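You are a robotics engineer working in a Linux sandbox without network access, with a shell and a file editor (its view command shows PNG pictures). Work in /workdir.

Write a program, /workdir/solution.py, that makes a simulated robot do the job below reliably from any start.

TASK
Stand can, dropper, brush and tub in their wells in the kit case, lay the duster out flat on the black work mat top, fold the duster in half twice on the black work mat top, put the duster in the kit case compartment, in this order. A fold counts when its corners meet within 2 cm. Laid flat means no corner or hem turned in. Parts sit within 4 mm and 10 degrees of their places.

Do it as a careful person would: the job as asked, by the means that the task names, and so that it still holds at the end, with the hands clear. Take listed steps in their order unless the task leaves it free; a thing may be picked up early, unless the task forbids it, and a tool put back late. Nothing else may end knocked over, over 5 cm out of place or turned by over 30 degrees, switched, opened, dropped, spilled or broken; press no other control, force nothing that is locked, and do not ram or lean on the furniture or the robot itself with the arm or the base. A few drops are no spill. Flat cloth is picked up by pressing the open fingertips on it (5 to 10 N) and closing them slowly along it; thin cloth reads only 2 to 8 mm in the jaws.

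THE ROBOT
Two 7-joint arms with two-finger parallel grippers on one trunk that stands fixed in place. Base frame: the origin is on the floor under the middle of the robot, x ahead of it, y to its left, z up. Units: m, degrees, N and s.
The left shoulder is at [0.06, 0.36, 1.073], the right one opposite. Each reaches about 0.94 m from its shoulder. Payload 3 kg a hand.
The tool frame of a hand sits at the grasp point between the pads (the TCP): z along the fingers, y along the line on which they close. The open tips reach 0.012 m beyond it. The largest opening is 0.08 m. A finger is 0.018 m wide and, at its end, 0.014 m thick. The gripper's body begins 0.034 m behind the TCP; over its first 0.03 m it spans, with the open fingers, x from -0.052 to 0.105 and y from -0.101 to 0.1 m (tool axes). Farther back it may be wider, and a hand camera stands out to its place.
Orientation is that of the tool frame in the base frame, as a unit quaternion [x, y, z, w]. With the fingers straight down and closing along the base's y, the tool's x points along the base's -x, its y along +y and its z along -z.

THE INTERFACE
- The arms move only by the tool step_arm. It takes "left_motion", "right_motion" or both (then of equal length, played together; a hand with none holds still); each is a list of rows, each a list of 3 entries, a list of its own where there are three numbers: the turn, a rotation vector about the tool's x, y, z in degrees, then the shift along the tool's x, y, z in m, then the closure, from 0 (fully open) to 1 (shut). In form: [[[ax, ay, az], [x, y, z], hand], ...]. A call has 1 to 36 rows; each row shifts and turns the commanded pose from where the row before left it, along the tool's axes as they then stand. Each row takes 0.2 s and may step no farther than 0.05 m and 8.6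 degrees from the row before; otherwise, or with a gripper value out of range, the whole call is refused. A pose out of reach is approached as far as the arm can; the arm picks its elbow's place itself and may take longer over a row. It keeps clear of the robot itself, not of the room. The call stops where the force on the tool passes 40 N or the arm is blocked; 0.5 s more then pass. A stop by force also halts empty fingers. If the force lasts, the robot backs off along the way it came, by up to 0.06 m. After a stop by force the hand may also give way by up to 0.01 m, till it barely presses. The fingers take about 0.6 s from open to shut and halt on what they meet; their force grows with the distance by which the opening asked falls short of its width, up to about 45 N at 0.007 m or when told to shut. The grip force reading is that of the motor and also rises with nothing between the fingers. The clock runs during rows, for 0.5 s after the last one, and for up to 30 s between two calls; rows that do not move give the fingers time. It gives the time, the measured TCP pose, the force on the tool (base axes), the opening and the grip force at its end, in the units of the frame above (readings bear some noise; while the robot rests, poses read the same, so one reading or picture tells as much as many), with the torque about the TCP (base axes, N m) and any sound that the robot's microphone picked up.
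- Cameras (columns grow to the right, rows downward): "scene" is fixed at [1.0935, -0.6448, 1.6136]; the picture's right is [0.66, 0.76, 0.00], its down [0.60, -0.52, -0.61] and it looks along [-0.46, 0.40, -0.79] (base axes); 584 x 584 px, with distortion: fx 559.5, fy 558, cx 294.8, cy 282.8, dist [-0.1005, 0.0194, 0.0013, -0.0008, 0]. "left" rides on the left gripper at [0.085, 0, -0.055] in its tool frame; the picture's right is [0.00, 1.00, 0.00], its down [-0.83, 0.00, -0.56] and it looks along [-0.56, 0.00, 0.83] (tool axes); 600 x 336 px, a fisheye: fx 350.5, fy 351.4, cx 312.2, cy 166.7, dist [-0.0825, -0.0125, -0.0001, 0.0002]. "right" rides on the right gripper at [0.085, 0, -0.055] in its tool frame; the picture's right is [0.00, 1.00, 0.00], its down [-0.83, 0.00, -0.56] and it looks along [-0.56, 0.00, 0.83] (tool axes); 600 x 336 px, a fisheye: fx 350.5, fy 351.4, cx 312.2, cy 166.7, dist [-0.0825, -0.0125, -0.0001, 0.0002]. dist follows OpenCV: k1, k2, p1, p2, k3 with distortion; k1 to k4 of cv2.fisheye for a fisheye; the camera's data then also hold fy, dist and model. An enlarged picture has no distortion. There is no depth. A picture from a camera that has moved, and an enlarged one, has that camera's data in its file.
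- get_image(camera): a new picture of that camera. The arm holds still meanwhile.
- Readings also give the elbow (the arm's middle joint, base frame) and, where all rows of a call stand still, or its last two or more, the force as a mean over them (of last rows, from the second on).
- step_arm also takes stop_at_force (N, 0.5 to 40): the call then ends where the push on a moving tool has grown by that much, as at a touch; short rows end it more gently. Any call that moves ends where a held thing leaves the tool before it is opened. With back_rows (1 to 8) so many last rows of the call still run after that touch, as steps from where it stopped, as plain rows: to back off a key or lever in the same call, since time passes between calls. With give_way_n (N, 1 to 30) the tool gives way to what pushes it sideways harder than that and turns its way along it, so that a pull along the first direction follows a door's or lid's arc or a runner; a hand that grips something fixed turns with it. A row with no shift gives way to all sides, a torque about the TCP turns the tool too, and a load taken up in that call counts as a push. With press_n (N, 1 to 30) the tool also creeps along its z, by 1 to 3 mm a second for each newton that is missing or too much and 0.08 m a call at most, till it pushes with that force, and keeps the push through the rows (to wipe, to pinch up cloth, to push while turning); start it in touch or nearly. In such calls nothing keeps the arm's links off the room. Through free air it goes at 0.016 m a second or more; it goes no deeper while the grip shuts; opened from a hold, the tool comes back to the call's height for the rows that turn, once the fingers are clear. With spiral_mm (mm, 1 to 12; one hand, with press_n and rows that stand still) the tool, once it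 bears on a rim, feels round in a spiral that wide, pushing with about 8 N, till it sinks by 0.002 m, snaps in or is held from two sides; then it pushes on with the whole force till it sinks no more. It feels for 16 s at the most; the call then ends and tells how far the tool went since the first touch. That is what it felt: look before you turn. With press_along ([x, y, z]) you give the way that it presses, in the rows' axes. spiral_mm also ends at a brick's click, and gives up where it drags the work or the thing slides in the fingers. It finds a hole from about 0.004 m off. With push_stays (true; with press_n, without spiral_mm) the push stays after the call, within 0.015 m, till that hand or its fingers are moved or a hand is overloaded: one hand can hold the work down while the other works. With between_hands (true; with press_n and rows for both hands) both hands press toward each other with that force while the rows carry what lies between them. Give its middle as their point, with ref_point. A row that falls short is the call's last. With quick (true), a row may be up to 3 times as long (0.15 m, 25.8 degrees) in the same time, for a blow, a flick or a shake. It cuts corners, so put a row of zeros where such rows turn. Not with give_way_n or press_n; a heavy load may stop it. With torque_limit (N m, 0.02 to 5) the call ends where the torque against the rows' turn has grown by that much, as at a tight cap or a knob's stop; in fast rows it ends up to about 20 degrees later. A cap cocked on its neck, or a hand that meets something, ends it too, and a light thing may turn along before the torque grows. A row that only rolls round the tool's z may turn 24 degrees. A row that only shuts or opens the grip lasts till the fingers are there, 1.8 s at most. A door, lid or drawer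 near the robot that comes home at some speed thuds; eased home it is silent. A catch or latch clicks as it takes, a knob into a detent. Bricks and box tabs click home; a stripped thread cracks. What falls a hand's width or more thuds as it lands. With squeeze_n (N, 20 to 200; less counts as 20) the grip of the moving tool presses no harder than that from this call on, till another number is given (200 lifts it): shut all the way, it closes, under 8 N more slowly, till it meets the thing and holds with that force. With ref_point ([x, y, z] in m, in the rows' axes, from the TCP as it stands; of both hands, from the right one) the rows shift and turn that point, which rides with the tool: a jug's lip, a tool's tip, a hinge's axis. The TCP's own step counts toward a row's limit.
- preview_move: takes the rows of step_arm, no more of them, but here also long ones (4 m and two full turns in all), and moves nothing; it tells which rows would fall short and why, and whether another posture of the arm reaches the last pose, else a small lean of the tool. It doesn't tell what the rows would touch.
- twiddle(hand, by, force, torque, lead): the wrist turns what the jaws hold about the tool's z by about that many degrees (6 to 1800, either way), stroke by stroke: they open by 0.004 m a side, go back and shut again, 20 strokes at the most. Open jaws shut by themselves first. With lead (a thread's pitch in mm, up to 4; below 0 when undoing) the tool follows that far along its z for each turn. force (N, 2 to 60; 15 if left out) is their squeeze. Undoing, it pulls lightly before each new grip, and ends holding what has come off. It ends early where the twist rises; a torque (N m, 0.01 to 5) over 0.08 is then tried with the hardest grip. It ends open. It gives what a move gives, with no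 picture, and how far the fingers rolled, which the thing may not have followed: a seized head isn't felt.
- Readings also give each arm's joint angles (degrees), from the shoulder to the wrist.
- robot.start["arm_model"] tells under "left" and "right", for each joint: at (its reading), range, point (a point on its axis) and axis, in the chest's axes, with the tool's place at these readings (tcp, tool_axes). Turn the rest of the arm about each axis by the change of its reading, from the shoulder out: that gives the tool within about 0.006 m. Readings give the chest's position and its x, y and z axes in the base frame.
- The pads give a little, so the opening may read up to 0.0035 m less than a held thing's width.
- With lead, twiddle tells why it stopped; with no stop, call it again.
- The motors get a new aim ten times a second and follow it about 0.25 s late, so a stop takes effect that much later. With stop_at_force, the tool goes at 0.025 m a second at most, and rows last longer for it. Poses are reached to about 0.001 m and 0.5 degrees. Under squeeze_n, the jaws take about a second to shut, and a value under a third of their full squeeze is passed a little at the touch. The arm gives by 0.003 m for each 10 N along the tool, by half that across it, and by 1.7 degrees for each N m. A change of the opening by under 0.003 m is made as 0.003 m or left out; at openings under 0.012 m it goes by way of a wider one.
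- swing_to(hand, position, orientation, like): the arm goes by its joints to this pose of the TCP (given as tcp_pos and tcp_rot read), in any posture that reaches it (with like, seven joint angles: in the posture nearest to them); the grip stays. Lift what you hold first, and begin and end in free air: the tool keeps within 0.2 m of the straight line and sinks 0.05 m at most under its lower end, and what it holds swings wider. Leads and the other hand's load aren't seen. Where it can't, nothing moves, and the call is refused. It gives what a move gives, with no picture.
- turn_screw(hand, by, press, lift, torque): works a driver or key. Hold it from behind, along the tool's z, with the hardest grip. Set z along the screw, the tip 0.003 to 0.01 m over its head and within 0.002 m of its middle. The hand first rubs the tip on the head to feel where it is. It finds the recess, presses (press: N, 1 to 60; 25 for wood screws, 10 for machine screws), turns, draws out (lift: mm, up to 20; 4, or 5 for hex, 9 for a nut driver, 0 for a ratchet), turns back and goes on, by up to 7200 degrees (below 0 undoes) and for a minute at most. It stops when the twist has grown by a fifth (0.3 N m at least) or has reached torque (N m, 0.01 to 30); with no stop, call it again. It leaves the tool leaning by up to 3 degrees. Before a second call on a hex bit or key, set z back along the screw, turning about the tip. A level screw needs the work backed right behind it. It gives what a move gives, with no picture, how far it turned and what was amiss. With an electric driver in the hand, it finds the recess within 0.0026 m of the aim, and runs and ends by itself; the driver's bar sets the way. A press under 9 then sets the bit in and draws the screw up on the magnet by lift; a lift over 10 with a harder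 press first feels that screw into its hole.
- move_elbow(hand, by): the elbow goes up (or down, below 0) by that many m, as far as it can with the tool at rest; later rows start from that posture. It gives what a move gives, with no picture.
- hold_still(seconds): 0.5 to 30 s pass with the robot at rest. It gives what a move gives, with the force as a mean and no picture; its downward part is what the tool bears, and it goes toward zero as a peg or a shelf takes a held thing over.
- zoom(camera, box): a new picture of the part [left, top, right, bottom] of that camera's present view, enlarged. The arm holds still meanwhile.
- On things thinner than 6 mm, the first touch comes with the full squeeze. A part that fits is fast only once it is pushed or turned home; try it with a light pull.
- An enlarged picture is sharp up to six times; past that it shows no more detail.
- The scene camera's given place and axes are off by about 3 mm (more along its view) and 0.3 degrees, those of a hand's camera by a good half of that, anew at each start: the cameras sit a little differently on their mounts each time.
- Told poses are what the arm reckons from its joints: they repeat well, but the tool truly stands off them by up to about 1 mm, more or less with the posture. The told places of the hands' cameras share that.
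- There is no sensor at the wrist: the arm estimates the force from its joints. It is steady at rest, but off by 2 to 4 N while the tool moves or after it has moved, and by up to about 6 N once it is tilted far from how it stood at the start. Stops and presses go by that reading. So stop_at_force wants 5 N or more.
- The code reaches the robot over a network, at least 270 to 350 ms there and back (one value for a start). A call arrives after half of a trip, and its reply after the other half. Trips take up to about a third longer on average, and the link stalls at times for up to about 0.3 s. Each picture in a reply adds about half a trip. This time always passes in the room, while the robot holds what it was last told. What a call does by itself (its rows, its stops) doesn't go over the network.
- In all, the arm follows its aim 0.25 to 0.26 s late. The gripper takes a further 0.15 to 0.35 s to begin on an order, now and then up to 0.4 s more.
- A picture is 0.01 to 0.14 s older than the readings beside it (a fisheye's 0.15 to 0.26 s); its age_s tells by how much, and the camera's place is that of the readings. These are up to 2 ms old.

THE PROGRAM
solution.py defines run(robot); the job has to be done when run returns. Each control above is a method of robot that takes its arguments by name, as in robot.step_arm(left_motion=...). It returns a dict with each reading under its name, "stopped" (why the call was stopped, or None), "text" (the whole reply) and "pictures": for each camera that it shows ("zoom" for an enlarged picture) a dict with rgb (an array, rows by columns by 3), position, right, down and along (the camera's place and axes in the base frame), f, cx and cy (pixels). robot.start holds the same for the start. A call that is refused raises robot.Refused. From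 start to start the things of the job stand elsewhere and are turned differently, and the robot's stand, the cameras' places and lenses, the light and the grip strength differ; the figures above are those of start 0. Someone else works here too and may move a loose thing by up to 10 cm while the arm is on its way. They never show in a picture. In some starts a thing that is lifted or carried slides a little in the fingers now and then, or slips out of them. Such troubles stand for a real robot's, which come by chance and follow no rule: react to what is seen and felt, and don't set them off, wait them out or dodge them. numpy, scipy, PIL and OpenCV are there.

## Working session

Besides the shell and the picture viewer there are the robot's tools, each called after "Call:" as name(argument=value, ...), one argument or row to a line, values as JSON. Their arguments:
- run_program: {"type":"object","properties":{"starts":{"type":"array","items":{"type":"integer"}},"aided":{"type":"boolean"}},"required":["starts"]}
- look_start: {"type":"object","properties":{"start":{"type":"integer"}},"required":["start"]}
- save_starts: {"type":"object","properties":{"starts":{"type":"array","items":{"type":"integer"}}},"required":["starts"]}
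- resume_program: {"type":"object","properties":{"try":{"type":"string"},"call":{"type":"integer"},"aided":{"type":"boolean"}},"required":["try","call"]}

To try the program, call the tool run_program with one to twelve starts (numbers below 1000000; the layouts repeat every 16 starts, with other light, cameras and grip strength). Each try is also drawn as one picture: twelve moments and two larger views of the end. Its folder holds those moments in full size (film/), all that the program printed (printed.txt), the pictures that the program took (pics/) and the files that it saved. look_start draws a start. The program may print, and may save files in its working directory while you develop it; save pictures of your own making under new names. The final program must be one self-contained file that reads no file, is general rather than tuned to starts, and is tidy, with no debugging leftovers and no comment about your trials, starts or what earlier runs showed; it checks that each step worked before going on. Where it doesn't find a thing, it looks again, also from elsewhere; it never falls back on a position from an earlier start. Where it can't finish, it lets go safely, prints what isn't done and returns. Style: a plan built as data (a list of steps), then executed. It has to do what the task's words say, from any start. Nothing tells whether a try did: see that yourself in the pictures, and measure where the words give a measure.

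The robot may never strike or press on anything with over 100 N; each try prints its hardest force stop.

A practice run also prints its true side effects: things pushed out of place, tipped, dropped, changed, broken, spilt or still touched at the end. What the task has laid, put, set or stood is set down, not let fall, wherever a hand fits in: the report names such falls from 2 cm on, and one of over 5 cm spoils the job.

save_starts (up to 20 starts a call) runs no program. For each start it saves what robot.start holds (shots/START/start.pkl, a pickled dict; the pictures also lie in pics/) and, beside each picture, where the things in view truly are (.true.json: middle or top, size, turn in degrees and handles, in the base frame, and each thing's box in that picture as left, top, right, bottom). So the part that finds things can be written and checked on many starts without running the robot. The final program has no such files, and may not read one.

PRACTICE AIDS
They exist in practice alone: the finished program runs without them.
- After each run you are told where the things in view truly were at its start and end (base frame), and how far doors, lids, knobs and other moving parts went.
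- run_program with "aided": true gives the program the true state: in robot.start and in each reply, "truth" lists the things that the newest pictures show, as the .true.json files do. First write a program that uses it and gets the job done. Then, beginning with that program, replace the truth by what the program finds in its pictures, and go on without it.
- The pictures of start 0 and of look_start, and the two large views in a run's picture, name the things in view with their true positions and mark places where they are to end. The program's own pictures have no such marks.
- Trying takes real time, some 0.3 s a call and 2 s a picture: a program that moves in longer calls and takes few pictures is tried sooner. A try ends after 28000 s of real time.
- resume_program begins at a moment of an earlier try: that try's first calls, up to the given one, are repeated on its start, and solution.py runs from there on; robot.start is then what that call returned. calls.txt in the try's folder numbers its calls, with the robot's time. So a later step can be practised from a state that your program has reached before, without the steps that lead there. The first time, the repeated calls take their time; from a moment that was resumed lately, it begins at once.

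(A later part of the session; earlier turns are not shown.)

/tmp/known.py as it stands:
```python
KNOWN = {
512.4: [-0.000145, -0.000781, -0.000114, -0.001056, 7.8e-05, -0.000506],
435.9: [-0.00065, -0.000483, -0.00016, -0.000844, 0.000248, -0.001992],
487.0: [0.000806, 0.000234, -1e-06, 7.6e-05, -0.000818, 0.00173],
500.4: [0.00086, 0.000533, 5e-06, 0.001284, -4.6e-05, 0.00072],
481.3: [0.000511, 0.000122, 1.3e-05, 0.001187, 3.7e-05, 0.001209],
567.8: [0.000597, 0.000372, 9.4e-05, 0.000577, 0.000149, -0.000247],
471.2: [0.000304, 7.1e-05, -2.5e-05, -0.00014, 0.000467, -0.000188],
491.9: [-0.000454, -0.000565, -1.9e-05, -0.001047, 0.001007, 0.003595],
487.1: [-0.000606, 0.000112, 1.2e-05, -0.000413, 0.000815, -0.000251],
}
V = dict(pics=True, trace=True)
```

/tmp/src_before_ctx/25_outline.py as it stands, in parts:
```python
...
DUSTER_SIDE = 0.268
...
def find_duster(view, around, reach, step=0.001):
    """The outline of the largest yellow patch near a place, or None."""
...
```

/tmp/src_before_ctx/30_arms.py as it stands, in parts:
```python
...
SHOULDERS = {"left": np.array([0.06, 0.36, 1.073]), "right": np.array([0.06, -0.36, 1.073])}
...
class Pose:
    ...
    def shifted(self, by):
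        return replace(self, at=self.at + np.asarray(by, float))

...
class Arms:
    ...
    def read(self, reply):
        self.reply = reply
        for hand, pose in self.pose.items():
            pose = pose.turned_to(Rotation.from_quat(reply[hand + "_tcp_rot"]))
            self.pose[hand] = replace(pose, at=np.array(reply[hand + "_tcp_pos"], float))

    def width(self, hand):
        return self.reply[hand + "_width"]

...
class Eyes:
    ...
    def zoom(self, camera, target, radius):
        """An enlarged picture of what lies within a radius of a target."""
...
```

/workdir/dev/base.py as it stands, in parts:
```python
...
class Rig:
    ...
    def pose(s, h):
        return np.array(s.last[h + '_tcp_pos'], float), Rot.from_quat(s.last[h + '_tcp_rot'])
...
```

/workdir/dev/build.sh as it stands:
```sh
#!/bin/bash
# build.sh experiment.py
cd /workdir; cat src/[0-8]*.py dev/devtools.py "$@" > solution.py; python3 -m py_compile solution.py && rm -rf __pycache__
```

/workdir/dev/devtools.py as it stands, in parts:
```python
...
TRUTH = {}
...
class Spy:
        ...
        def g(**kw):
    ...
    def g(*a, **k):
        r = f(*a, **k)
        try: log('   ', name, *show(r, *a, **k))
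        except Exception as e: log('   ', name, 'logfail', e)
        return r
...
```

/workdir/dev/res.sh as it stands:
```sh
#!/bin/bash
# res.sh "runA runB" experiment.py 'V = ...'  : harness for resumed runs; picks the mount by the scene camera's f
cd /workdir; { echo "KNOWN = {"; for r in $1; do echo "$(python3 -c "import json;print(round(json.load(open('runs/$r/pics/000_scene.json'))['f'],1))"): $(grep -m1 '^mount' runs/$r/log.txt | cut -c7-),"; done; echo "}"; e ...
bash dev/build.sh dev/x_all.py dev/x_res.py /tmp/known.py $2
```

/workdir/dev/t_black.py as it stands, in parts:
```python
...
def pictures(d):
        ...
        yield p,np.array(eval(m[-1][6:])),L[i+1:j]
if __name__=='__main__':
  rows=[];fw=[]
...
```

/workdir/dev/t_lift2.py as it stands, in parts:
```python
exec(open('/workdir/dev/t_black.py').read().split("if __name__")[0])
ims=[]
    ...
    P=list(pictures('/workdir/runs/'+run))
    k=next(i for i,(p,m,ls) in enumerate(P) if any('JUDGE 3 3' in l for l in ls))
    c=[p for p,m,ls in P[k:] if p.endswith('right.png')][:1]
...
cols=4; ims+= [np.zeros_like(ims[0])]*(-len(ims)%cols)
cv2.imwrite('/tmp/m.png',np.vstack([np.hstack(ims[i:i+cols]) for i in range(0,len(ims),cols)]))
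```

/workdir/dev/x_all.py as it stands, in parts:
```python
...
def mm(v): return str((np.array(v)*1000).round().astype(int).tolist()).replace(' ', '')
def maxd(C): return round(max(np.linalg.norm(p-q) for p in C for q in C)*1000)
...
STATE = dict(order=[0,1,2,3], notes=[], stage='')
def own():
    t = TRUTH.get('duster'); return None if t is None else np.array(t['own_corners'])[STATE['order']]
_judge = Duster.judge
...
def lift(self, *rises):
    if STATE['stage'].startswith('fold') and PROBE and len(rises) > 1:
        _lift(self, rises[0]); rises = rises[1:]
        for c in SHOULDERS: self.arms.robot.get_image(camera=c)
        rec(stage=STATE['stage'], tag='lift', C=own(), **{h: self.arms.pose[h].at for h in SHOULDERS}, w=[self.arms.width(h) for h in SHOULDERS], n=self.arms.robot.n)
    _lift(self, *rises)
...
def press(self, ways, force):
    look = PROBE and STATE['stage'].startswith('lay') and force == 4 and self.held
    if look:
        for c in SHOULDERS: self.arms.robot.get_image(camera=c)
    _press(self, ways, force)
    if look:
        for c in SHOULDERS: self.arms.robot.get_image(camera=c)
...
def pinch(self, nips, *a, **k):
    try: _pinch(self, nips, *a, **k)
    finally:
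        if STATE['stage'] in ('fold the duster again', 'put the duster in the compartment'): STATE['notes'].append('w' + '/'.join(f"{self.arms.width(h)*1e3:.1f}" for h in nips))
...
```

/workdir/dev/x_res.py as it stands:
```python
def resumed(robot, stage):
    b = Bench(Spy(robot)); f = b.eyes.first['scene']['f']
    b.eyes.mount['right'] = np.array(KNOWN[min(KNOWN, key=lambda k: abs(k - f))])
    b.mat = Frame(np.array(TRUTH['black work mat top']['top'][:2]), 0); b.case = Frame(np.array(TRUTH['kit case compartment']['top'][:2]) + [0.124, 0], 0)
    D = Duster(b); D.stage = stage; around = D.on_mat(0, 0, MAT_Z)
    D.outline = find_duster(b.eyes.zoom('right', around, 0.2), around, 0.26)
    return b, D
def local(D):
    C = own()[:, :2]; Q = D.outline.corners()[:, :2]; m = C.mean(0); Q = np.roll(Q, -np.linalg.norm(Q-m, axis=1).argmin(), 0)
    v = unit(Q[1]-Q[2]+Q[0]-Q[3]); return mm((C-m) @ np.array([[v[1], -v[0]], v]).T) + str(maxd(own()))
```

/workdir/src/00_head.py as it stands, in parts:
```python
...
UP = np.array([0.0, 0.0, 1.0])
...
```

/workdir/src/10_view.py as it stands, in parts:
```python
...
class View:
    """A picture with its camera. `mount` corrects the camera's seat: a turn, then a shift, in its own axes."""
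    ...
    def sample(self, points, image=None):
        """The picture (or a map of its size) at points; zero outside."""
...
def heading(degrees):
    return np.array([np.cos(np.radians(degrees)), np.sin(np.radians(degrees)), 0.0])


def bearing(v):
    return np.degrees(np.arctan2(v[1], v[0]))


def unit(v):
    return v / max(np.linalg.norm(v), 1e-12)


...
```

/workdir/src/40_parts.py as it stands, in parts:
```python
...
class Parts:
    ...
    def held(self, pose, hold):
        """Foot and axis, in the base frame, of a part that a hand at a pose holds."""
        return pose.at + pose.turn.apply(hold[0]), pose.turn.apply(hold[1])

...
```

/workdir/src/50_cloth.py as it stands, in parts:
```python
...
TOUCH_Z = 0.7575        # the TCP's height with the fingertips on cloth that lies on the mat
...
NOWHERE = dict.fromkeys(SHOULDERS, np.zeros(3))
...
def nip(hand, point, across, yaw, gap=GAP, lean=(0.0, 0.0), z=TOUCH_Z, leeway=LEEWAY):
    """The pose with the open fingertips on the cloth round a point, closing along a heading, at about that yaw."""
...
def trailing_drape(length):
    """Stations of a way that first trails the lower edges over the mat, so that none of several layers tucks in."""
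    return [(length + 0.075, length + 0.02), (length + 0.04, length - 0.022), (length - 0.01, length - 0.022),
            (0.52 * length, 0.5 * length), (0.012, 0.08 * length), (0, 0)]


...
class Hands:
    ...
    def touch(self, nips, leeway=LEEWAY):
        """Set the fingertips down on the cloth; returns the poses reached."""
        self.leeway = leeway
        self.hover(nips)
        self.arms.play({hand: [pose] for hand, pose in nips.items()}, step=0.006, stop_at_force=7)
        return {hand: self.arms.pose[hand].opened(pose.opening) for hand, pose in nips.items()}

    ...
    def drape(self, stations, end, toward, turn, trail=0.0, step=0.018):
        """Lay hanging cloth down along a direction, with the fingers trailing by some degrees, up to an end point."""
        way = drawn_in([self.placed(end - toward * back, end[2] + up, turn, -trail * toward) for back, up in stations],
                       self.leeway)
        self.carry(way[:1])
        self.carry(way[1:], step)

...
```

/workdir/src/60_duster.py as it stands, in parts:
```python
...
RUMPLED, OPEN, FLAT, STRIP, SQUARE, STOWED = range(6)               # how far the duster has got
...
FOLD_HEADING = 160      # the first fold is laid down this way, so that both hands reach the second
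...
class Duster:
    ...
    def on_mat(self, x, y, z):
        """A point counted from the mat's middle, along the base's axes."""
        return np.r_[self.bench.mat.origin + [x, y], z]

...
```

```bash
cd /workdir; cat > dev/x_h1.py <<'E'
def run(robot):
    b, D = resumed(robot, STRIP); A = b.arms; H = D.hands; STATE['order'] = [3, 2, 1, 0]
    C = np.array(TRUTH['duster']['own_corners']); far = C[:, 1] > C[:, 1].mean()
    lo = lambda idx: sorted(idx, key=lambda k: C[k] @ heading(-20))
    (c0, c3), (c1, c2) = lo(np.where(far)[0]), lo(np.where(~far)[0]); STATE['order'] = V.get('order', [3, 2, 1, 0])
    corners = D.outline.corners(FOLD_HEADING + 180)
    closed, opened = corners[:2].mean(0), corners[2:].mean(0)
    toward = unit(corners[2] - corners[3]); across = np.cross(toward, UP); sh = V.get('shift', 0) * toward
    gap, gapl, force = V.get('gap', 0.06), V.get('gapl', V.get('gap', 0.06)), V.get('force', 7)
    def leaning(hand, point, lean, side, gap):
        return nip(hand, point + sh, bearing(toward), bearing(across) - 90 - 90 * side, gap, -side * lean * across[:2], TOUCH_Z + 0.001, leeway=0)
    il, ll, ir, lr = V.get('nips', (0.010, 24.5, 0.021, 7))
    nips = {'left': leaning('left', closed - il * across, ll, 1, gapl), 'right': leaning('right', opened + ir * across, lr, -1, gap)}
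    def pic(hands=('right',)):
        for c in hands: b.eyes.zoom(c, A.pose[c].at, 0.04)
    def show(tag):
        pic(SHOULDERS if V.get('both') else ('right',))
        C = own(); t = unit(np.cross(UP, A.pose['right'].at - A.pose['left'].at)); a = np.cross(t, UP)
        if tag == 'lift': print(tag, 'a', mm((C - C.mean(0)) @ a), 't', mm(abs((C - A.pose['right'].at) @ t) - 0.09), [round(A.width(h) * 1e3, 1) for h in SHOULDERS], end=' ')
        else: print(tag, 'a', mm((C - C.mean(0)) @ a), 't', mm((C - C.mean(0)) @ t), maxd(C), end=' ')
    if V.get('film'):
        H.held, H.nips, H.outward = H.touch(nips, 0), nips, NOWHERE
        steps = int((gap - 0.008) / 0.0045); W = {h: [p.opening] * 4 + [*np.linspace(p.opening, 0.008, steps + 1)[1:], 0, 0, 0] for h, p in nips.items()}
        cuts = [0, 4 + steps // 4, 4 + steps // 2, 4 + 3 * steps // 4, 4 + steps, 99]
        for i, j in zip(cuts, cuts[1:]):
            H.press({h: [A.pose[h].opened(w) for w in W[h][i:j]] for h in nips}, force); pic()
        H.held = {h: A.pose[h].opened(0) for h in nips}
    else:
        H.pinch(nips, thickest=0.0055, leeway=0, force=force); pic()
    if 'after' in V: V['after'](H, A, nips, pic)
    H.held["right"] = replace(H.held["right"].shifted(-0.003 * across), lean=V.get('hold', 18) * across[:2])
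    length, turn = (DUSTER_SIDE - gap) / 2 + 0.005, -10
    toward = heading(bearing(toward) + turn)
    H.lift(0.04); show('lift'); H.lift(length + 0.03 - 0.04)
    H.drape(trailing_drape(length), end=D.on_mat(-0.06, -0.09, 0.765), toward=toward, turn=turn, trail=20); show('end')
E
cat > dev/h.sh <<'E'
#!/bin/bash
cd /workdir; bash dev/res.sh "088_start213 088_start5 088_start216 088_start209 088_start7 088_start212" dev/$1.py "V = $2"
E
cat > dev/zs.py <<'E'
"""zs.py size cols skip run...: the zoom pictures of resumed runs"""
import sys,glob,cv2,numpy as np
size,cols,skip=map(int,sys.argv[1:4]); ims=[]
for run in sys.argv[4:]:
    d=glob.glob(f'/workdir/runs/{run}*')[0]; row=[]
    for p in sorted(glob.glob(d+'/pics/*zoom.png'))[skip:]:
        im=cv2.imread(p); im=cv2.resize(im,(size,size),interpolation=cv2.INTER_AREA); im=np.clip(255*(im/255.)**0.7,0,255).astype(np.uint8); cv2.putText(im,run+' '+p[-12:-9],(3,14),0,0.5,(255,255,255),1); row.append(im)
    ims+=row+[np.zeros_like(row[0])]*(-len(row)%cols if len(row)>cols/2 else 0)
ims+= [np.zeros_like(ims[0])]*(-len(ims)%cols)
cv2.imwrite('/tmp/m.png',np.vstack([np.hstack(ims[i:i+cols]) for i in range(0,len(ims),cols)]))
E
bash dev/h.sh x_h1 "dict(film=True)"
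```

```text
(no output)
```

Call:
resume_program(
  try="088_start213",
  call=140,
  aided=true,
)

```text
start 213: the program ran to its end; ended at 298 s after 22 calls; force stops 0; side effects: ck duster is still touched; picture: runs/089_start213/film.png
truly, at the start (base frame, m): spray can middle [0.881, -0.376, 0.794], turned 160.0 degrees; oil dropper middle [0.586, -0.354, 0.777], turned 40.0 degrees; dusting brush middle [0.667, -0.329, 0.786], turned -104.0 degrees; swab tub middle [0.732, -0.362, 0.779], turned -95.0 degrees; duster middle [0.668, 0.14, 0.756], its own corners [[0.582, 0.23, 0.746], [0.566, 0.047, 0.745], [0.776, 0.052, 0.745], [0.774, 0.233, 0.745]], 54% lying open; black work mat top top [0.73, -0.145, 0.742], turned -90.0 degrees; kit case compartment top [0.675, -0.517, 0.744], turned -90.0 degrees; rag dish middle [0.67, 0.14, 0.751], turned -89.0 degrees; kit case middle [0.71, -0.517, 0.757], turned -90.0 degrees; new battery middle [0.62, 0.288, 0.771], turned -82.0 degrees; thick lens middle [0.718, 0.36, 0.85], turned -90.0 degrees; reflector cup middle [0.718, 0.36, 0.833], turned -90.0 degrees; lantern head middle [0.718, 0.36, 0.825], turned -90.0 degrees
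truly, at the end (base frame, m): spray can middle [0.8, -0.445, 0.798], turned 160.0 degrees; oil dropper middle [0.8, -0.491, 0.781], turned 100.0 degrees; dusting brush middle [0.8, -0.532, 0.789], turned -63.0 degrees; swab tub middle [0.799, -0.584, 0.783], turned -46.0 degrees; duster middle [0.696, -0.193, 0.75], its own corners [[0.791, -0.171, 0.743], [0.775, -0.175, 0.743], [0.768, -0.154, 0.744], [0.78, -0.152, 0.744]], 25% lying open; black work mat top top [0.73, -0.145, 0.742], turned -90.0 degrees; kit case compartment top [0.675, -0.517, 0.744], turned -90.0 degrees; kit case middle [0.71, -0.517, 0.757], turned -90.0 degrees; rag dish middle [0.67, 0.14, 0.751], turned -89.0 degrees
lift a [-3,-4,-1,8] t [9,7,2,7] [3.5, 3.8] end a [-4,-13,3,15] t [10,3,-12,-1] 29
```

```bash
cd /workdir; python3 dev/zs.py 380 4 1 089
```

```text
(no output)
```

View /tmp/m.png

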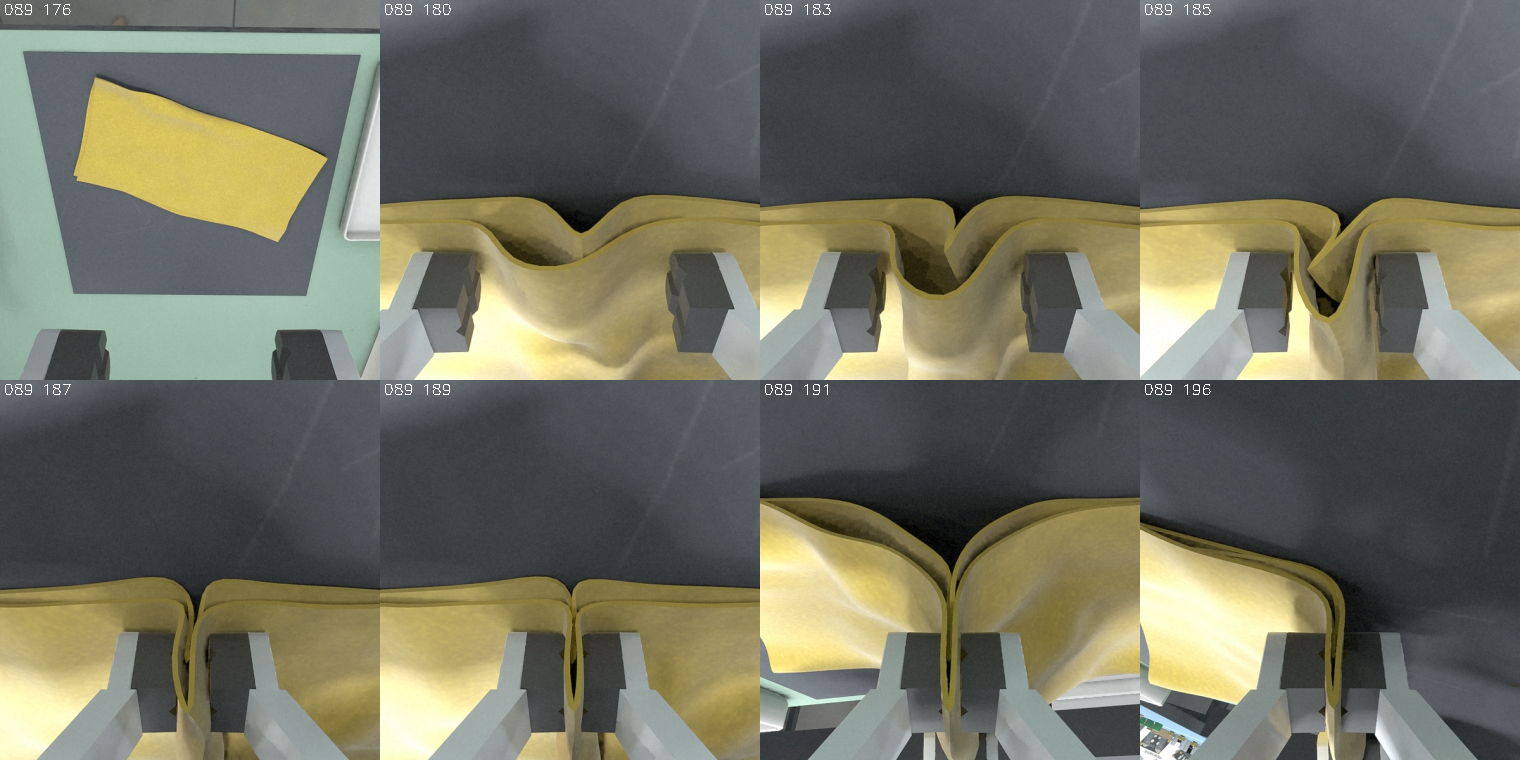

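```bash
cd /workdir; bash dev/h.sh x_h1 "dict(force=3.5)"
```

```text
(no output)
```

Call:
resume_program(
  try="088_start213",
  call=140,
  aided=true,
)

```text
start 213: the program ran to its end; ended at 294 s after 14 calls; force stops 0; side effects: ck duster is still touched; picture: runs/090_start213/film.png
truly, at the start (base frame, m): spray can middle [0.881, -0.376, 0.794], turned 160.0 degrees; oil dropper middle [0.586, -0.354, 0.777], turned 40.0 degrees; dusting brush middle [0.667, -0.329, 0.786], turned -104.0 degrees; swab tub middle [0.732, -0.362, 0.779], turned -95.0 degrees; duster middle [0.668, 0.14, 0.756], its own corners [[0.582, 0.23, 0.746], [0.566, 0.047, 0.745], [0.776, 0.052, 0.745], [0.774, 0.233, 0.745]], 54% lying open; black work mat top top [0.73, -0.145, 0.742], turned -90.0 degrees; kit case compartment top [0.675, -0.517, 0.744], turned -90.0 degrees; rag dish middle [0.67, 0.14, 0.751], turned -89.0 degrees; kit case middle [0.71, -0.517, 0.757], turned -90.0 degrees; new battery middle [0.62, 0.288, 0.771], turned -82.0 degrees; thick lens middle [0.718, 0.36, 0.85], turned -90.0 degrees; reflector cup middle [0.718, 0.36, 0.833], turned -90.0 degrees; lantern head middle [0.718, 0.36, 0.825], turned -90.0 degrees
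truly, at the end (base frame, m): spray can middle [0.8, -0.445, 0.798], turned 160.0 degrees; oil dropper middle [0.8, -0.491, 0.781], turned 100.0 degrees; dusting brush middle [0.8, -0.532, 0.789], turned -63.0 degrees; swab tub middle [0.799, -0.584, 0.783], turned -46.0 degrees; duster middle [0.696, -0.193, 0.749], its own corners [[0.789, -0.172, 0.743], [0.779, -0.179, 0.743], [0.771, -0.151, 0.744], [0.78, -0.151, 0.745]], 25% lying open; black work mat top top [0.73, -0.145, 0.742], turned -90.0 degrees; kit case compartment top [0.675, -0.517, 0.744], turned -90.0 degrees; kit case middle [0.71, -0.517, 0.757], turned -90.0 degrees; rag dish middle [0.67, 0.14, 0.751], turned -89.0 degrees
lift a [-3,-7,3,8] t [13,11,1,6] [3.5, 3.5] end a [-5,-13,7,12] t [11,7,-14,-3] 29
```

```bash
cd /workdir; bash dev/h.sh x_h1 "dict(gap=0.078)"
```

```text
(no output)
```

Call:
resume_program(
  try="088_start213",
  call=140,
  aided=true,
)

```text
start 213: the program ran to its end; ended at 294 s after 14 calls; force stops 0; side effects: ck duster is still touched; picture: runs/091_start213/film.png
truly, at the start (base frame, m): spray can middle [0.881, -0.376, 0.794], turned 160.0 degrees; oil dropper middle [0.586, -0.354, 0.777], turned 40.0 degrees; dusting brush middle [0.667, -0.329, 0.786], turned -104.0 degrees; swab tub middle [0.732, -0.362, 0.779], turned -95.0 degrees; duster middle [0.668, 0.14, 0.756], its own corners [[0.582, 0.23, 0.746], [0.566, 0.047, 0.745], [0.776, 0.052, 0.745], [0.774, 0.233, 0.745]], 54% lying open; black work mat top top [0.73, -0.145, 0.742], turned -90.0 degrees; kit case compartment top [0.675, -0.517, 0.744], turned -90.0 degrees; rag dish middle [0.67, 0.14, 0.751], turned -89.0 degrees; kit case middle [0.71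, -0.517, 0.757], turned -90.0 degrees; new battery middle [0.62, 0.288, 0.771], turned -82.0 degrees; thick lens middle [0.718, 0.36, 0.85], turned -90.0 degrees; reflector cup middle [0.718, 0.36, 0.833], turned -90.0 degrees; lantern head middle [0.718, 0.36, 0.825], turned -90.0 degrees
truly, at the end (base frame, m): spray can middle [0.8, -0.445, 0.798], turned 160.0 degrees; oil dropper middle [0.8, -0.491, 0.781], turned 100.0 degrees; dusting brush middle [0.8, -0.532, 0.789], turned -63.0 degrees; swab tub middle [0.799, -0.584, 0.783], turned -46.0 degrees; duster middle [0.698, -0.198, 0.75], its own corners [[0.79, -0.171, 0.743], [0.78, -0.198, 0.743], [0.776, -0.166, 0.744], [0.785, -0.169, 0.743]], 23% lying open; black work mat top top [0.73, -0.145, 0.742], turned -90.0 degrees; kit case compartment top [0.675, -0.517, 0.744], turned -90.0 degrees; kit case middle [0.71, -0.517, 0.757], turned -90.0 degrees; rag dish middle [0.67, 0.14, 0.751], turned -89.0 degrees
lift a [-4,-5,7,2] t [6,2,-14,6] [3.5, 3.8] end a [-1,-11,8,4] t [7,6,-21,8] 32
```

```bash
cd /workdir; python3 dev/zs.py 300 5 2 090 091
```

```text
(no output)
```

View /tmp/m.png

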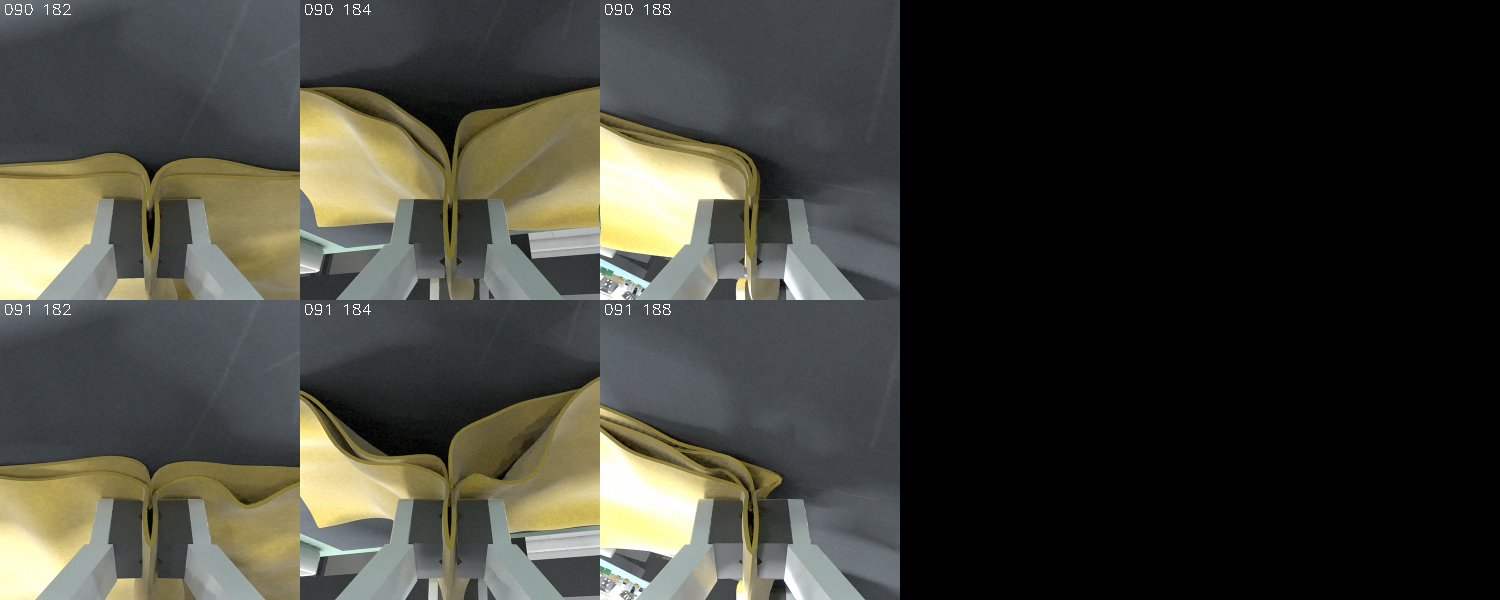

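```bash
cd /workdir; cat > dev/t_edge.py <<'E'
exec(open('/workdir/dev/t_black.py').read().split("if __name__")[0])
import glob
ims=[]
for pat in sys.argv[1:]:
  for run in sorted(glob.glob('/workdir/runs/'+pat)):
    c=[(p,m) for p,m,ls in pictures(run) if any('JUDGE 3 3' in l for l in ls)]
    if not c: continue
    p,m=c[0]; v=View(pic(p),m); o=find_duster(v,np.array([0.72,-0.17,0]),0.25); Q=o.corners(FOLD_HEADING+180)
    t=unit(Q[2]-Q[3]); a=np.cross(t,UP); op=Q[2:].mean(0); T=(o.rim-op)@t; A=(o.rim-op)@a
    prof=[-A[(abs(T-s)<0.003)].min()*1e3 for s in np.arange(-111,112,18.5)/1e3]
    print(run[-12:], ' '.join(f"{x:4.1f}" for x in prof))
    S,R=np.meshgrid(np.linspace(-.15,.15,750),np.linspace(.025,-.015,100))
    im=np.clip(v.sample(op+S[...,None]*t+R[...,None]*a),0,255).astype(np.float32); g=im[...,1]; im=np.clip((g-np.median(g[:30]))*6+150,0,255).astype(np.uint8); cv2.putText(im,run[-12:],(3,12),0,0.45,255,1); ims.append(im)
ims+=[np.zeros_like(ims[0])]*(len(ims)%2)
cv2.imwrite('/tmp/m.png',np.vstack([np.hstack(ims[i:i+2]) for i in range(0,len(ims),2)]))
E
python3 dev/t_edge.py '088_*' '086_*'
```

```text
/088_start10  1.1 -0.2 -0.9  1.2  3.1  4.5  5.5  4.7  2.2 -0.5 -2.4 -2.1 -1.5
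088_start209 -0.7 -1.7 -1.5 -0.1  2.1  3.4  3.9  2.6  0.7 -2.4 -2.7 -1.7 -1.3
088_start211 -1.4 -3.4 -2.7 -0.4  2.2  4.1  5.0  4.5  2.5  0.0 -2.5 -2.4 -1.6
088_start212  0.6 -1.5 -2.9 -0.8  1.5  3.3  4.7  3.6  1.4 -0.4 -2.7 -2.5 -1.3
088_start213 -0.7 -2.2 -2.3 -0.6  1.5  2.8  4.6  4.0  1.4 -0.7 -3.6 -2.9 -1.5
088_start216 -0.6 -2.6 -3.3 -2.3  0.4  2.8  3.3  2.9  1.0 -1.4 -2.3 -1.9 -1.1
088_start220 -0.3 -1.1 -2.1 -0.3  2.2  3.8  5.1  4.3  1.6  0.1 -2.4 -2.1 -1.4
088_start223  0.1 -1.8 -2.6 -0.5  2.3  3.8  4.8  4.2  1.8 -0.7 -2.8 -2.5 -1.7
s/088_start4  0.6 -0.8 -1.8  0.3  3.1  4.7  5.3  4.5  2.8  0.4 -2.0 -2.5 -1.7
s/088_start5 -0.3 -2.3 -3.4 -1.0  1.6  2.8  3.4  2.6  0.7 -1.8 -3.6 -2.2 -1.3
s/088_start6  0.3 -1.2 -1.9 -0.5  1.5  3.6  4.6  3.3  0.8 -1.8 -1.7 -0.0  0.2
s/088_start7 -0.1 -2.6 -3.5 -1.2  1.4  3.0  3.7  2.4  0.3 -2.6 -4.1 -2.5 -1.5
086_start208  0.5 -1.0 -1.8  0.7  3.2  4.7  5.4  4.3  2.1 -0.6 -2.8 -2.4 -2.0
086_start209  0.8  0.3 -0.1  1.4  3.5  4.7  5.4  4.3  2.0 -1.0 -3.1 -1.7 -1.2
086_start211  0.7 -0.7 -0.6  1.7  4.2  6.1  6.8  5.5  3.4  0.5 -1.8 -2.4 -1.1
086_start212 -1.3 -1.2  0.9  3.0  5.6  7.9  8.8  9.4  8.9  6.2  3.6  1.2  0.2
086_start215 -0.2 -1.9 -2.5 -1.0  1.6  3.3  3.8  2.9  1.2 -0.9 -2.8 -2.7 -1.2
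086_start216  1.5 -0.6 -1.6  0.3  2.8  5.0  5.9  4.7  2.2 -0.3 -2.3 -2.2 -1.5
086_start217  0.1 -2.3 -2.6 -0.1  2.4  4.3  5.1  4.5  2.1 -0.2 -2.5 -2.2 -0.7
086_start218  0.7 -0.5 -1.8 -0.0  2.6  4.4  5.5  4.5  2.2 -0.4 -2.4 -2.0 -1.3
086_start219 -2.0 -3.2 -3.9 -1.8  1.1  3.2  4.0  3.3  1.2 -1.0 -3.2 -2.6 -1.4
086_start223  0.6 -1.4 -2.4 -1.0  1.0  3.3  4.2  3.1  0.8 -1.8 -3.2 -1.4 -1.0
```

View /tmp/m.png

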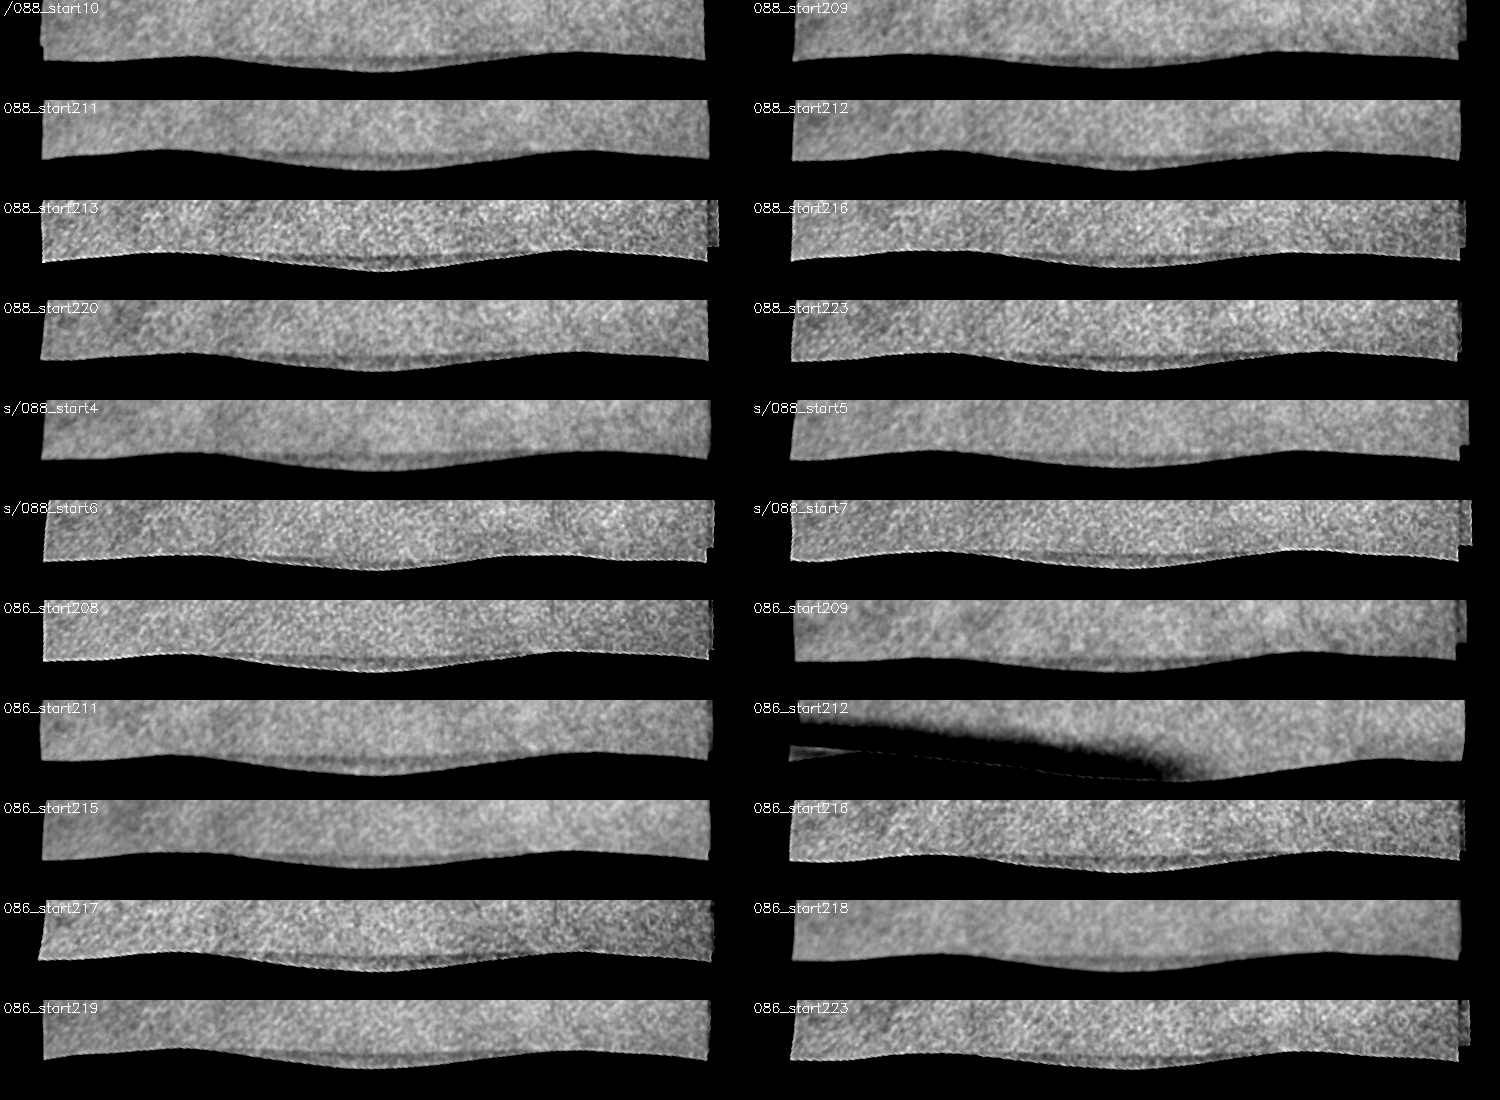

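```bash
cd /workdir; wc -l src/*.py; cat src/50_cloth.py
```

```text
   76 src/00_head.py
   70 src/10_view.py
  289 src/20_find.py
   60 src/25_outline.py
  214 src/30_arms.py
  463 src/40_parts.py
  196 src/50_cloth.py
  241 src/60_duster.py
   60 src/80_plan.py
 1669 total


# ---------------------------------------------------------------- handling cloth

GAP = 0.04              # the width of cloth that a pinch gathers
TOUCH_Z = 0.7575        # the TCP's height with the fingertips on cloth that lies on the mat
YAWS = {"left": (-250, 90), "right": (-130, 200)}
LEEWAY = 60             # the degrees by which a hand may lean to reach farther
NOWHERE = dict.fromkeys(SHOULDERS, np.zeros(3))


def in_reach(hand, pose, leeway=LEEWAY, level=np.zeros(3)):
    """The pose leaned away from the shoulder, about its fingertips, till the arm reaches it; `level` stays level."""
    tips = pose.at + 0.012 * pose.pointing
    away = tips - SHOULDERS[hand]
    away = unit((away - away @ level * level)[:2])
    for extra in range(0, leeway + 1, 2):
        leaned = replace(pose, lean=np.add(pose.lean[:2], extra * away))
        leaned = replace(leaned, at=tips - 0.012 * leaned.pointing)
        if reach_left(hand, leaned) >= 0.012:
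            break
    return leaned


def drawn_in(way, leeway=LEEWAY):
    """A list of {hand: pose}, moved toward the robot as far as the arms need."""
    for by in np.arange(0, 0.08, 0.004):
        moved = [{hand: pose.shifted(by * heading(160)) for hand, pose in poses.items()} for poses in way]
        if min(reach_left(hand, in_reach(hand, pose, leeway)) for poses in moved for hand, pose in poses.items()) >= 0.006:
            break
    return moved


def nip(hand, point, across, yaw, gap=GAP, lean=(0.0, 0.0), z=TOUCH_Z, leeway=LEEWAY):
    """The pose with the open fingertips on the cloth round a point, closing along a heading, at about that yaw."""
    yaw = min((y for y in across + 90 + 180 * np.arange(-4, 4) if YAWS[hand][0] < y < YAWS[hand][1]),
              key=lambda y: abs(y - yaw))
    pose = Pose(np.r_[point[:2], z - 0.012], yaw, lean, gap)
    pose = in_reach(hand, pose.shifted(-0.012 * pose.pointing), leeway, heading(across) * (gap > 0))
    return pose.shifted(0.009 * abs(pose.turn.as_matrix()[2, 0]) * UP)


def steep_drape(length, drag):
    """Stations (how far before its end, how far above) of a way that sets hanging cloth down on its lower edge."""
    arc = ((length + 0.014, length + 0.022), (length + 0.012, length), (0.62 * length + 0.004, 0.7 * length),
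           (0.27 * length + 0.004, 0.37 * length), (0, 0.08 * length), (-drag, 0))
    return [(back + drag, up) for back, up in arc]


def trailing_drape(length):
    """Stations of a way that first trails the lower edges over the mat, so that none of several layers tucks in."""
    return [(length + 0.075, length + 0.02), (length + 0.04, length - 0.022), (length - 0.01, length - 0.022),
            (0.52 * length, 0.5 * length), (0.012, 0.08 * length), (0, 0)]


def parted(poses, by):
    """Poses of one hand or both, each moved that far away from the other."""
    middle = np.mean([pose.at for pose in poses.values()], 0)
    return {hand: pose.shifted(by * unit((pose.at - middle) * [1, 1, 0])) for hand, pose in poses.items()}


class Hands:
    """Pinches, drapes and lets go of cloth with one hand or both."""

    def __init__(self, arms):
        self.arms = arms
        self.nips = {}          # how each hand was to be set on the cloth
        self.outward = NOWHERE  # the side of the finger that slid, where only one did
        self.held = {}          # the pose at which each hand pinched
        self.leeway = LEEWAY
        self.misses = 0         # pinches that have failed in a row

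    def go(self, poses, step=0.025):
        """Lead the hands through a list of {hand: pose}."""
        self.arms.move({hand: [in_reach(hand, at[hand], self.leeway) for at in poses] for hand in poses[0]}, step)

    def hover(self, nips):
        """Bring the open hands over their nips, each from its own side."""
        now = self.arms.pose
        self.go([{hand: now[hand].raised_to(max(now[hand].at[2], TRAVEL_Z)) for hand in nips},
                 {hand: in_reach(hand, pose.raised_to(TRAVEL_Z)) for hand, pose in parted(nips, 0.04).items()},
                 {hand: pose.shifted(0.06 * UP) for hand, pose in parted(nips, 0.008).items()},
                 {hand: pose.shifted(0.022 * UP) for hand, pose in nips.items()}], step=0.045)

    def press(self, ways, force):
        """Follow poses with the fingertips pressed down."""
        down = unit(sum(self.arms.pose[hand].turn.inv().apply(-UP) for hand in ways))
        self.arms.play(ways, press_n=force, press_along=down.tolist())

    def touch(self, nips, leeway=LEEWAY):
        """Set the fingertips down on the cloth; returns the poses reached."""
        self.leeway = leeway
        self.hover(nips)
        self.arms.play({hand: [pose] for hand, pose in nips.items()}, step=0.006, stop_at_force=7)
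        return {hand: self.arms.pose[hand].opened(pose.opening) for hand, pose in nips.items()}

    def rise(self, hands):
        now = {hand: self.arms.pose[hand] for hand in hands}
        self.arms.play({hand: [parted(now, apart)[hand].shifted(rise * UP) for rise, apart in ((0.02, 0.002), (0.1, 0.025))]
                        for hand in hands})

    def tug(self, nips, ways):
        """Draw the cloth over the mat under the shut fingertips."""
        self.press({hand: [pose.shifted(ways[hand] * share) for share in (0, 0, 0, 0, *np.linspace(0.125, 1, 8))]
                    for hand, pose in self.touch(nips).items()}, 4)
        self.rise(nips)

    def pinch(self, nips, outward=NOWHERE, thickest=FULL_OPENING, leeway=LEEWAY, force=7):
        """Press the fingertips on the cloth and close them slowly; with `outward`, only the outer finger slides."""
        arms = self.arms
        self.held, self.nips, self.outward = self.touch(nips, leeway), nips, outward
        steps = int(max(pose.opening - 0.008 for pose in nips.values()) / 0.0045)
        self.press({hand: [pose.opened(w).shifted(outward[hand] * (w - pose.opening) / 2)
                           for w in [pose.opening] * 4 + [*np.linspace(pose.opening, 0.008, steps + 1)[1:], 0, 0, 0]]
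                    for hand, pose in self.held.items()}, force)
        for _ in range(4):
            ways = {hand: way for hand in nips if (way := self.regrip(hand, thickest))}
            if ways:
                arms.play(ways)
        self.held = {hand: arms.pose[hand].opened(0) for hand in nips}
        for hand in nips:
            if not self.holds(hand) or arms.width(hand) > thickest:
                self.misses += 1
                raise Trouble(f"the {hand} hand has pinched {1000 * arms.width(hand):.1f} mm of cloth")
        self.misses = 0

    def regrip(self, hand, thickest):
        """The poses that grip anew where the jaws have halted on a bunch and so hold loosely; else none."""
        pose, width = self.arms.pose[hand], self.arms.width(hand)
        if width > thickest:
            eased = pose.raised_to(self.nips[hand].at[2] + 0.003)
            return [eased.opened(w) for w in (0.016, 0.016, 0.016, 0.011, 0.006, 0, 0, 0)]
        if self.arms.reply[hand + "_gripper_force"] < 11:
            return [pose.opened(w) for w in [max(width + 0.002, 0.005)] * 3 + [0] * 5]
        return []

    def grip_anew(self, hands):
        """Ease the jaws round cloth that rests on the mat, so that no layer stays caught on a fingertip."""
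        self.arms.move({hand: [self.arms.pose[hand].opened(w) for w in [0.009] * 3 + [0] * 4] for hand in hands})

    def holds(self, hand):
        return self.arms.width(hand) > 0.001

    def check_hold(self):
        for hand in self.held:
            if not self.holds(hand):
                raise Trouble(f"the duster is not in the {hand} hand")

    def middle(self):
        return np.mean([pose.at for pose in self.held.values()], 0)

    def placed(self, point, z, turn=0.0, lean=np.zeros(3)):
        """The holding hands, as far apart as they pinched, with their middle at a point and a height."""
        about = Rotation.from_euler("z", turn, degrees=True)
        return {hand: Pose(np.r_[point[:2], z] + about.apply((pose.at - self.middle()) * [1, 1, 0]), pose.yaw + turn,
                           (about.apply([*pose.lean[:2], 0]) + lean)[:2]) for hand, pose in self.held.items()}

    def carry(self, poses, step=0.025):
        self.go(poses, step)
        self.check_hold()

    def lift(self, *rises):
        start = self.middle()
        self.carry([drawn_in([self.placed(start, start[2] + rise)], self.leeway)[0] for rise in rises])

    def drape(self, stations, end, toward, turn, trail=0.0, step=0.018):
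        """Lay hanging cloth down along a direction, with the fingers trailing by some degrees, up to an end point."""
        way = drawn_in([self.placed(end - toward * back, end[2] + up, turn, -trail * toward) for back, up in stations],
                       self.leeway)
        self.carry(way[:1])
        self.carry(way[1:], step)

    def release(self, outward=np.zeros(3), opening=0.03, sweep=0.0):
        """Open and rise; with `outward`, only the outer finger moves, and then the inner one sweeps the loop over."""
        ways = {}
        for hand in self.held:
            way = [self.arms.pose[hand].opened(w).shifted(outward * w / 2)
                   for w in opening * np.array([0.25, 0.5, 0.75, 1, 1, 1])]
            ways[hand] = way + [way[-1].shifted(share * sweep * outward + rise * UP)
                                for share, rise in ((0.5, 0.006), (1, 0.012), (1, 0.03), (1, 0.1))]
        self.held = {}
        self.arms.play(ways)

    def unpinch(self, outward):
        """Let go by undoing the pinch: the fingertips stroke the gathered cloth flat."""
        arms, nips = self.arms, {hand: self.nips[hand] for hand in self.held}
        arms.play({hand: [arms.pose[hand].shifted(-0.008 * outward[hand]).raised_to(pose.at[2])]
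                   for hand, pose in nips.items()}, step=0.005)
        ways = {}
        for hand, pose in nips.items():
            widest = pose.opening + (0.012 if outward[hand].any() else 0.003)
            ways[hand] = [arms.pose[hand].opened(w).shifted(outward[hand] * w / 2)
                          for w in [0, 0, 0, *np.linspace(0.008, widest, 10), widest]]
        self.press(ways, 4 if any(outward[hand].any() for hand in nips) else 6)
        self.held = {}
        self.rise(nips)
```

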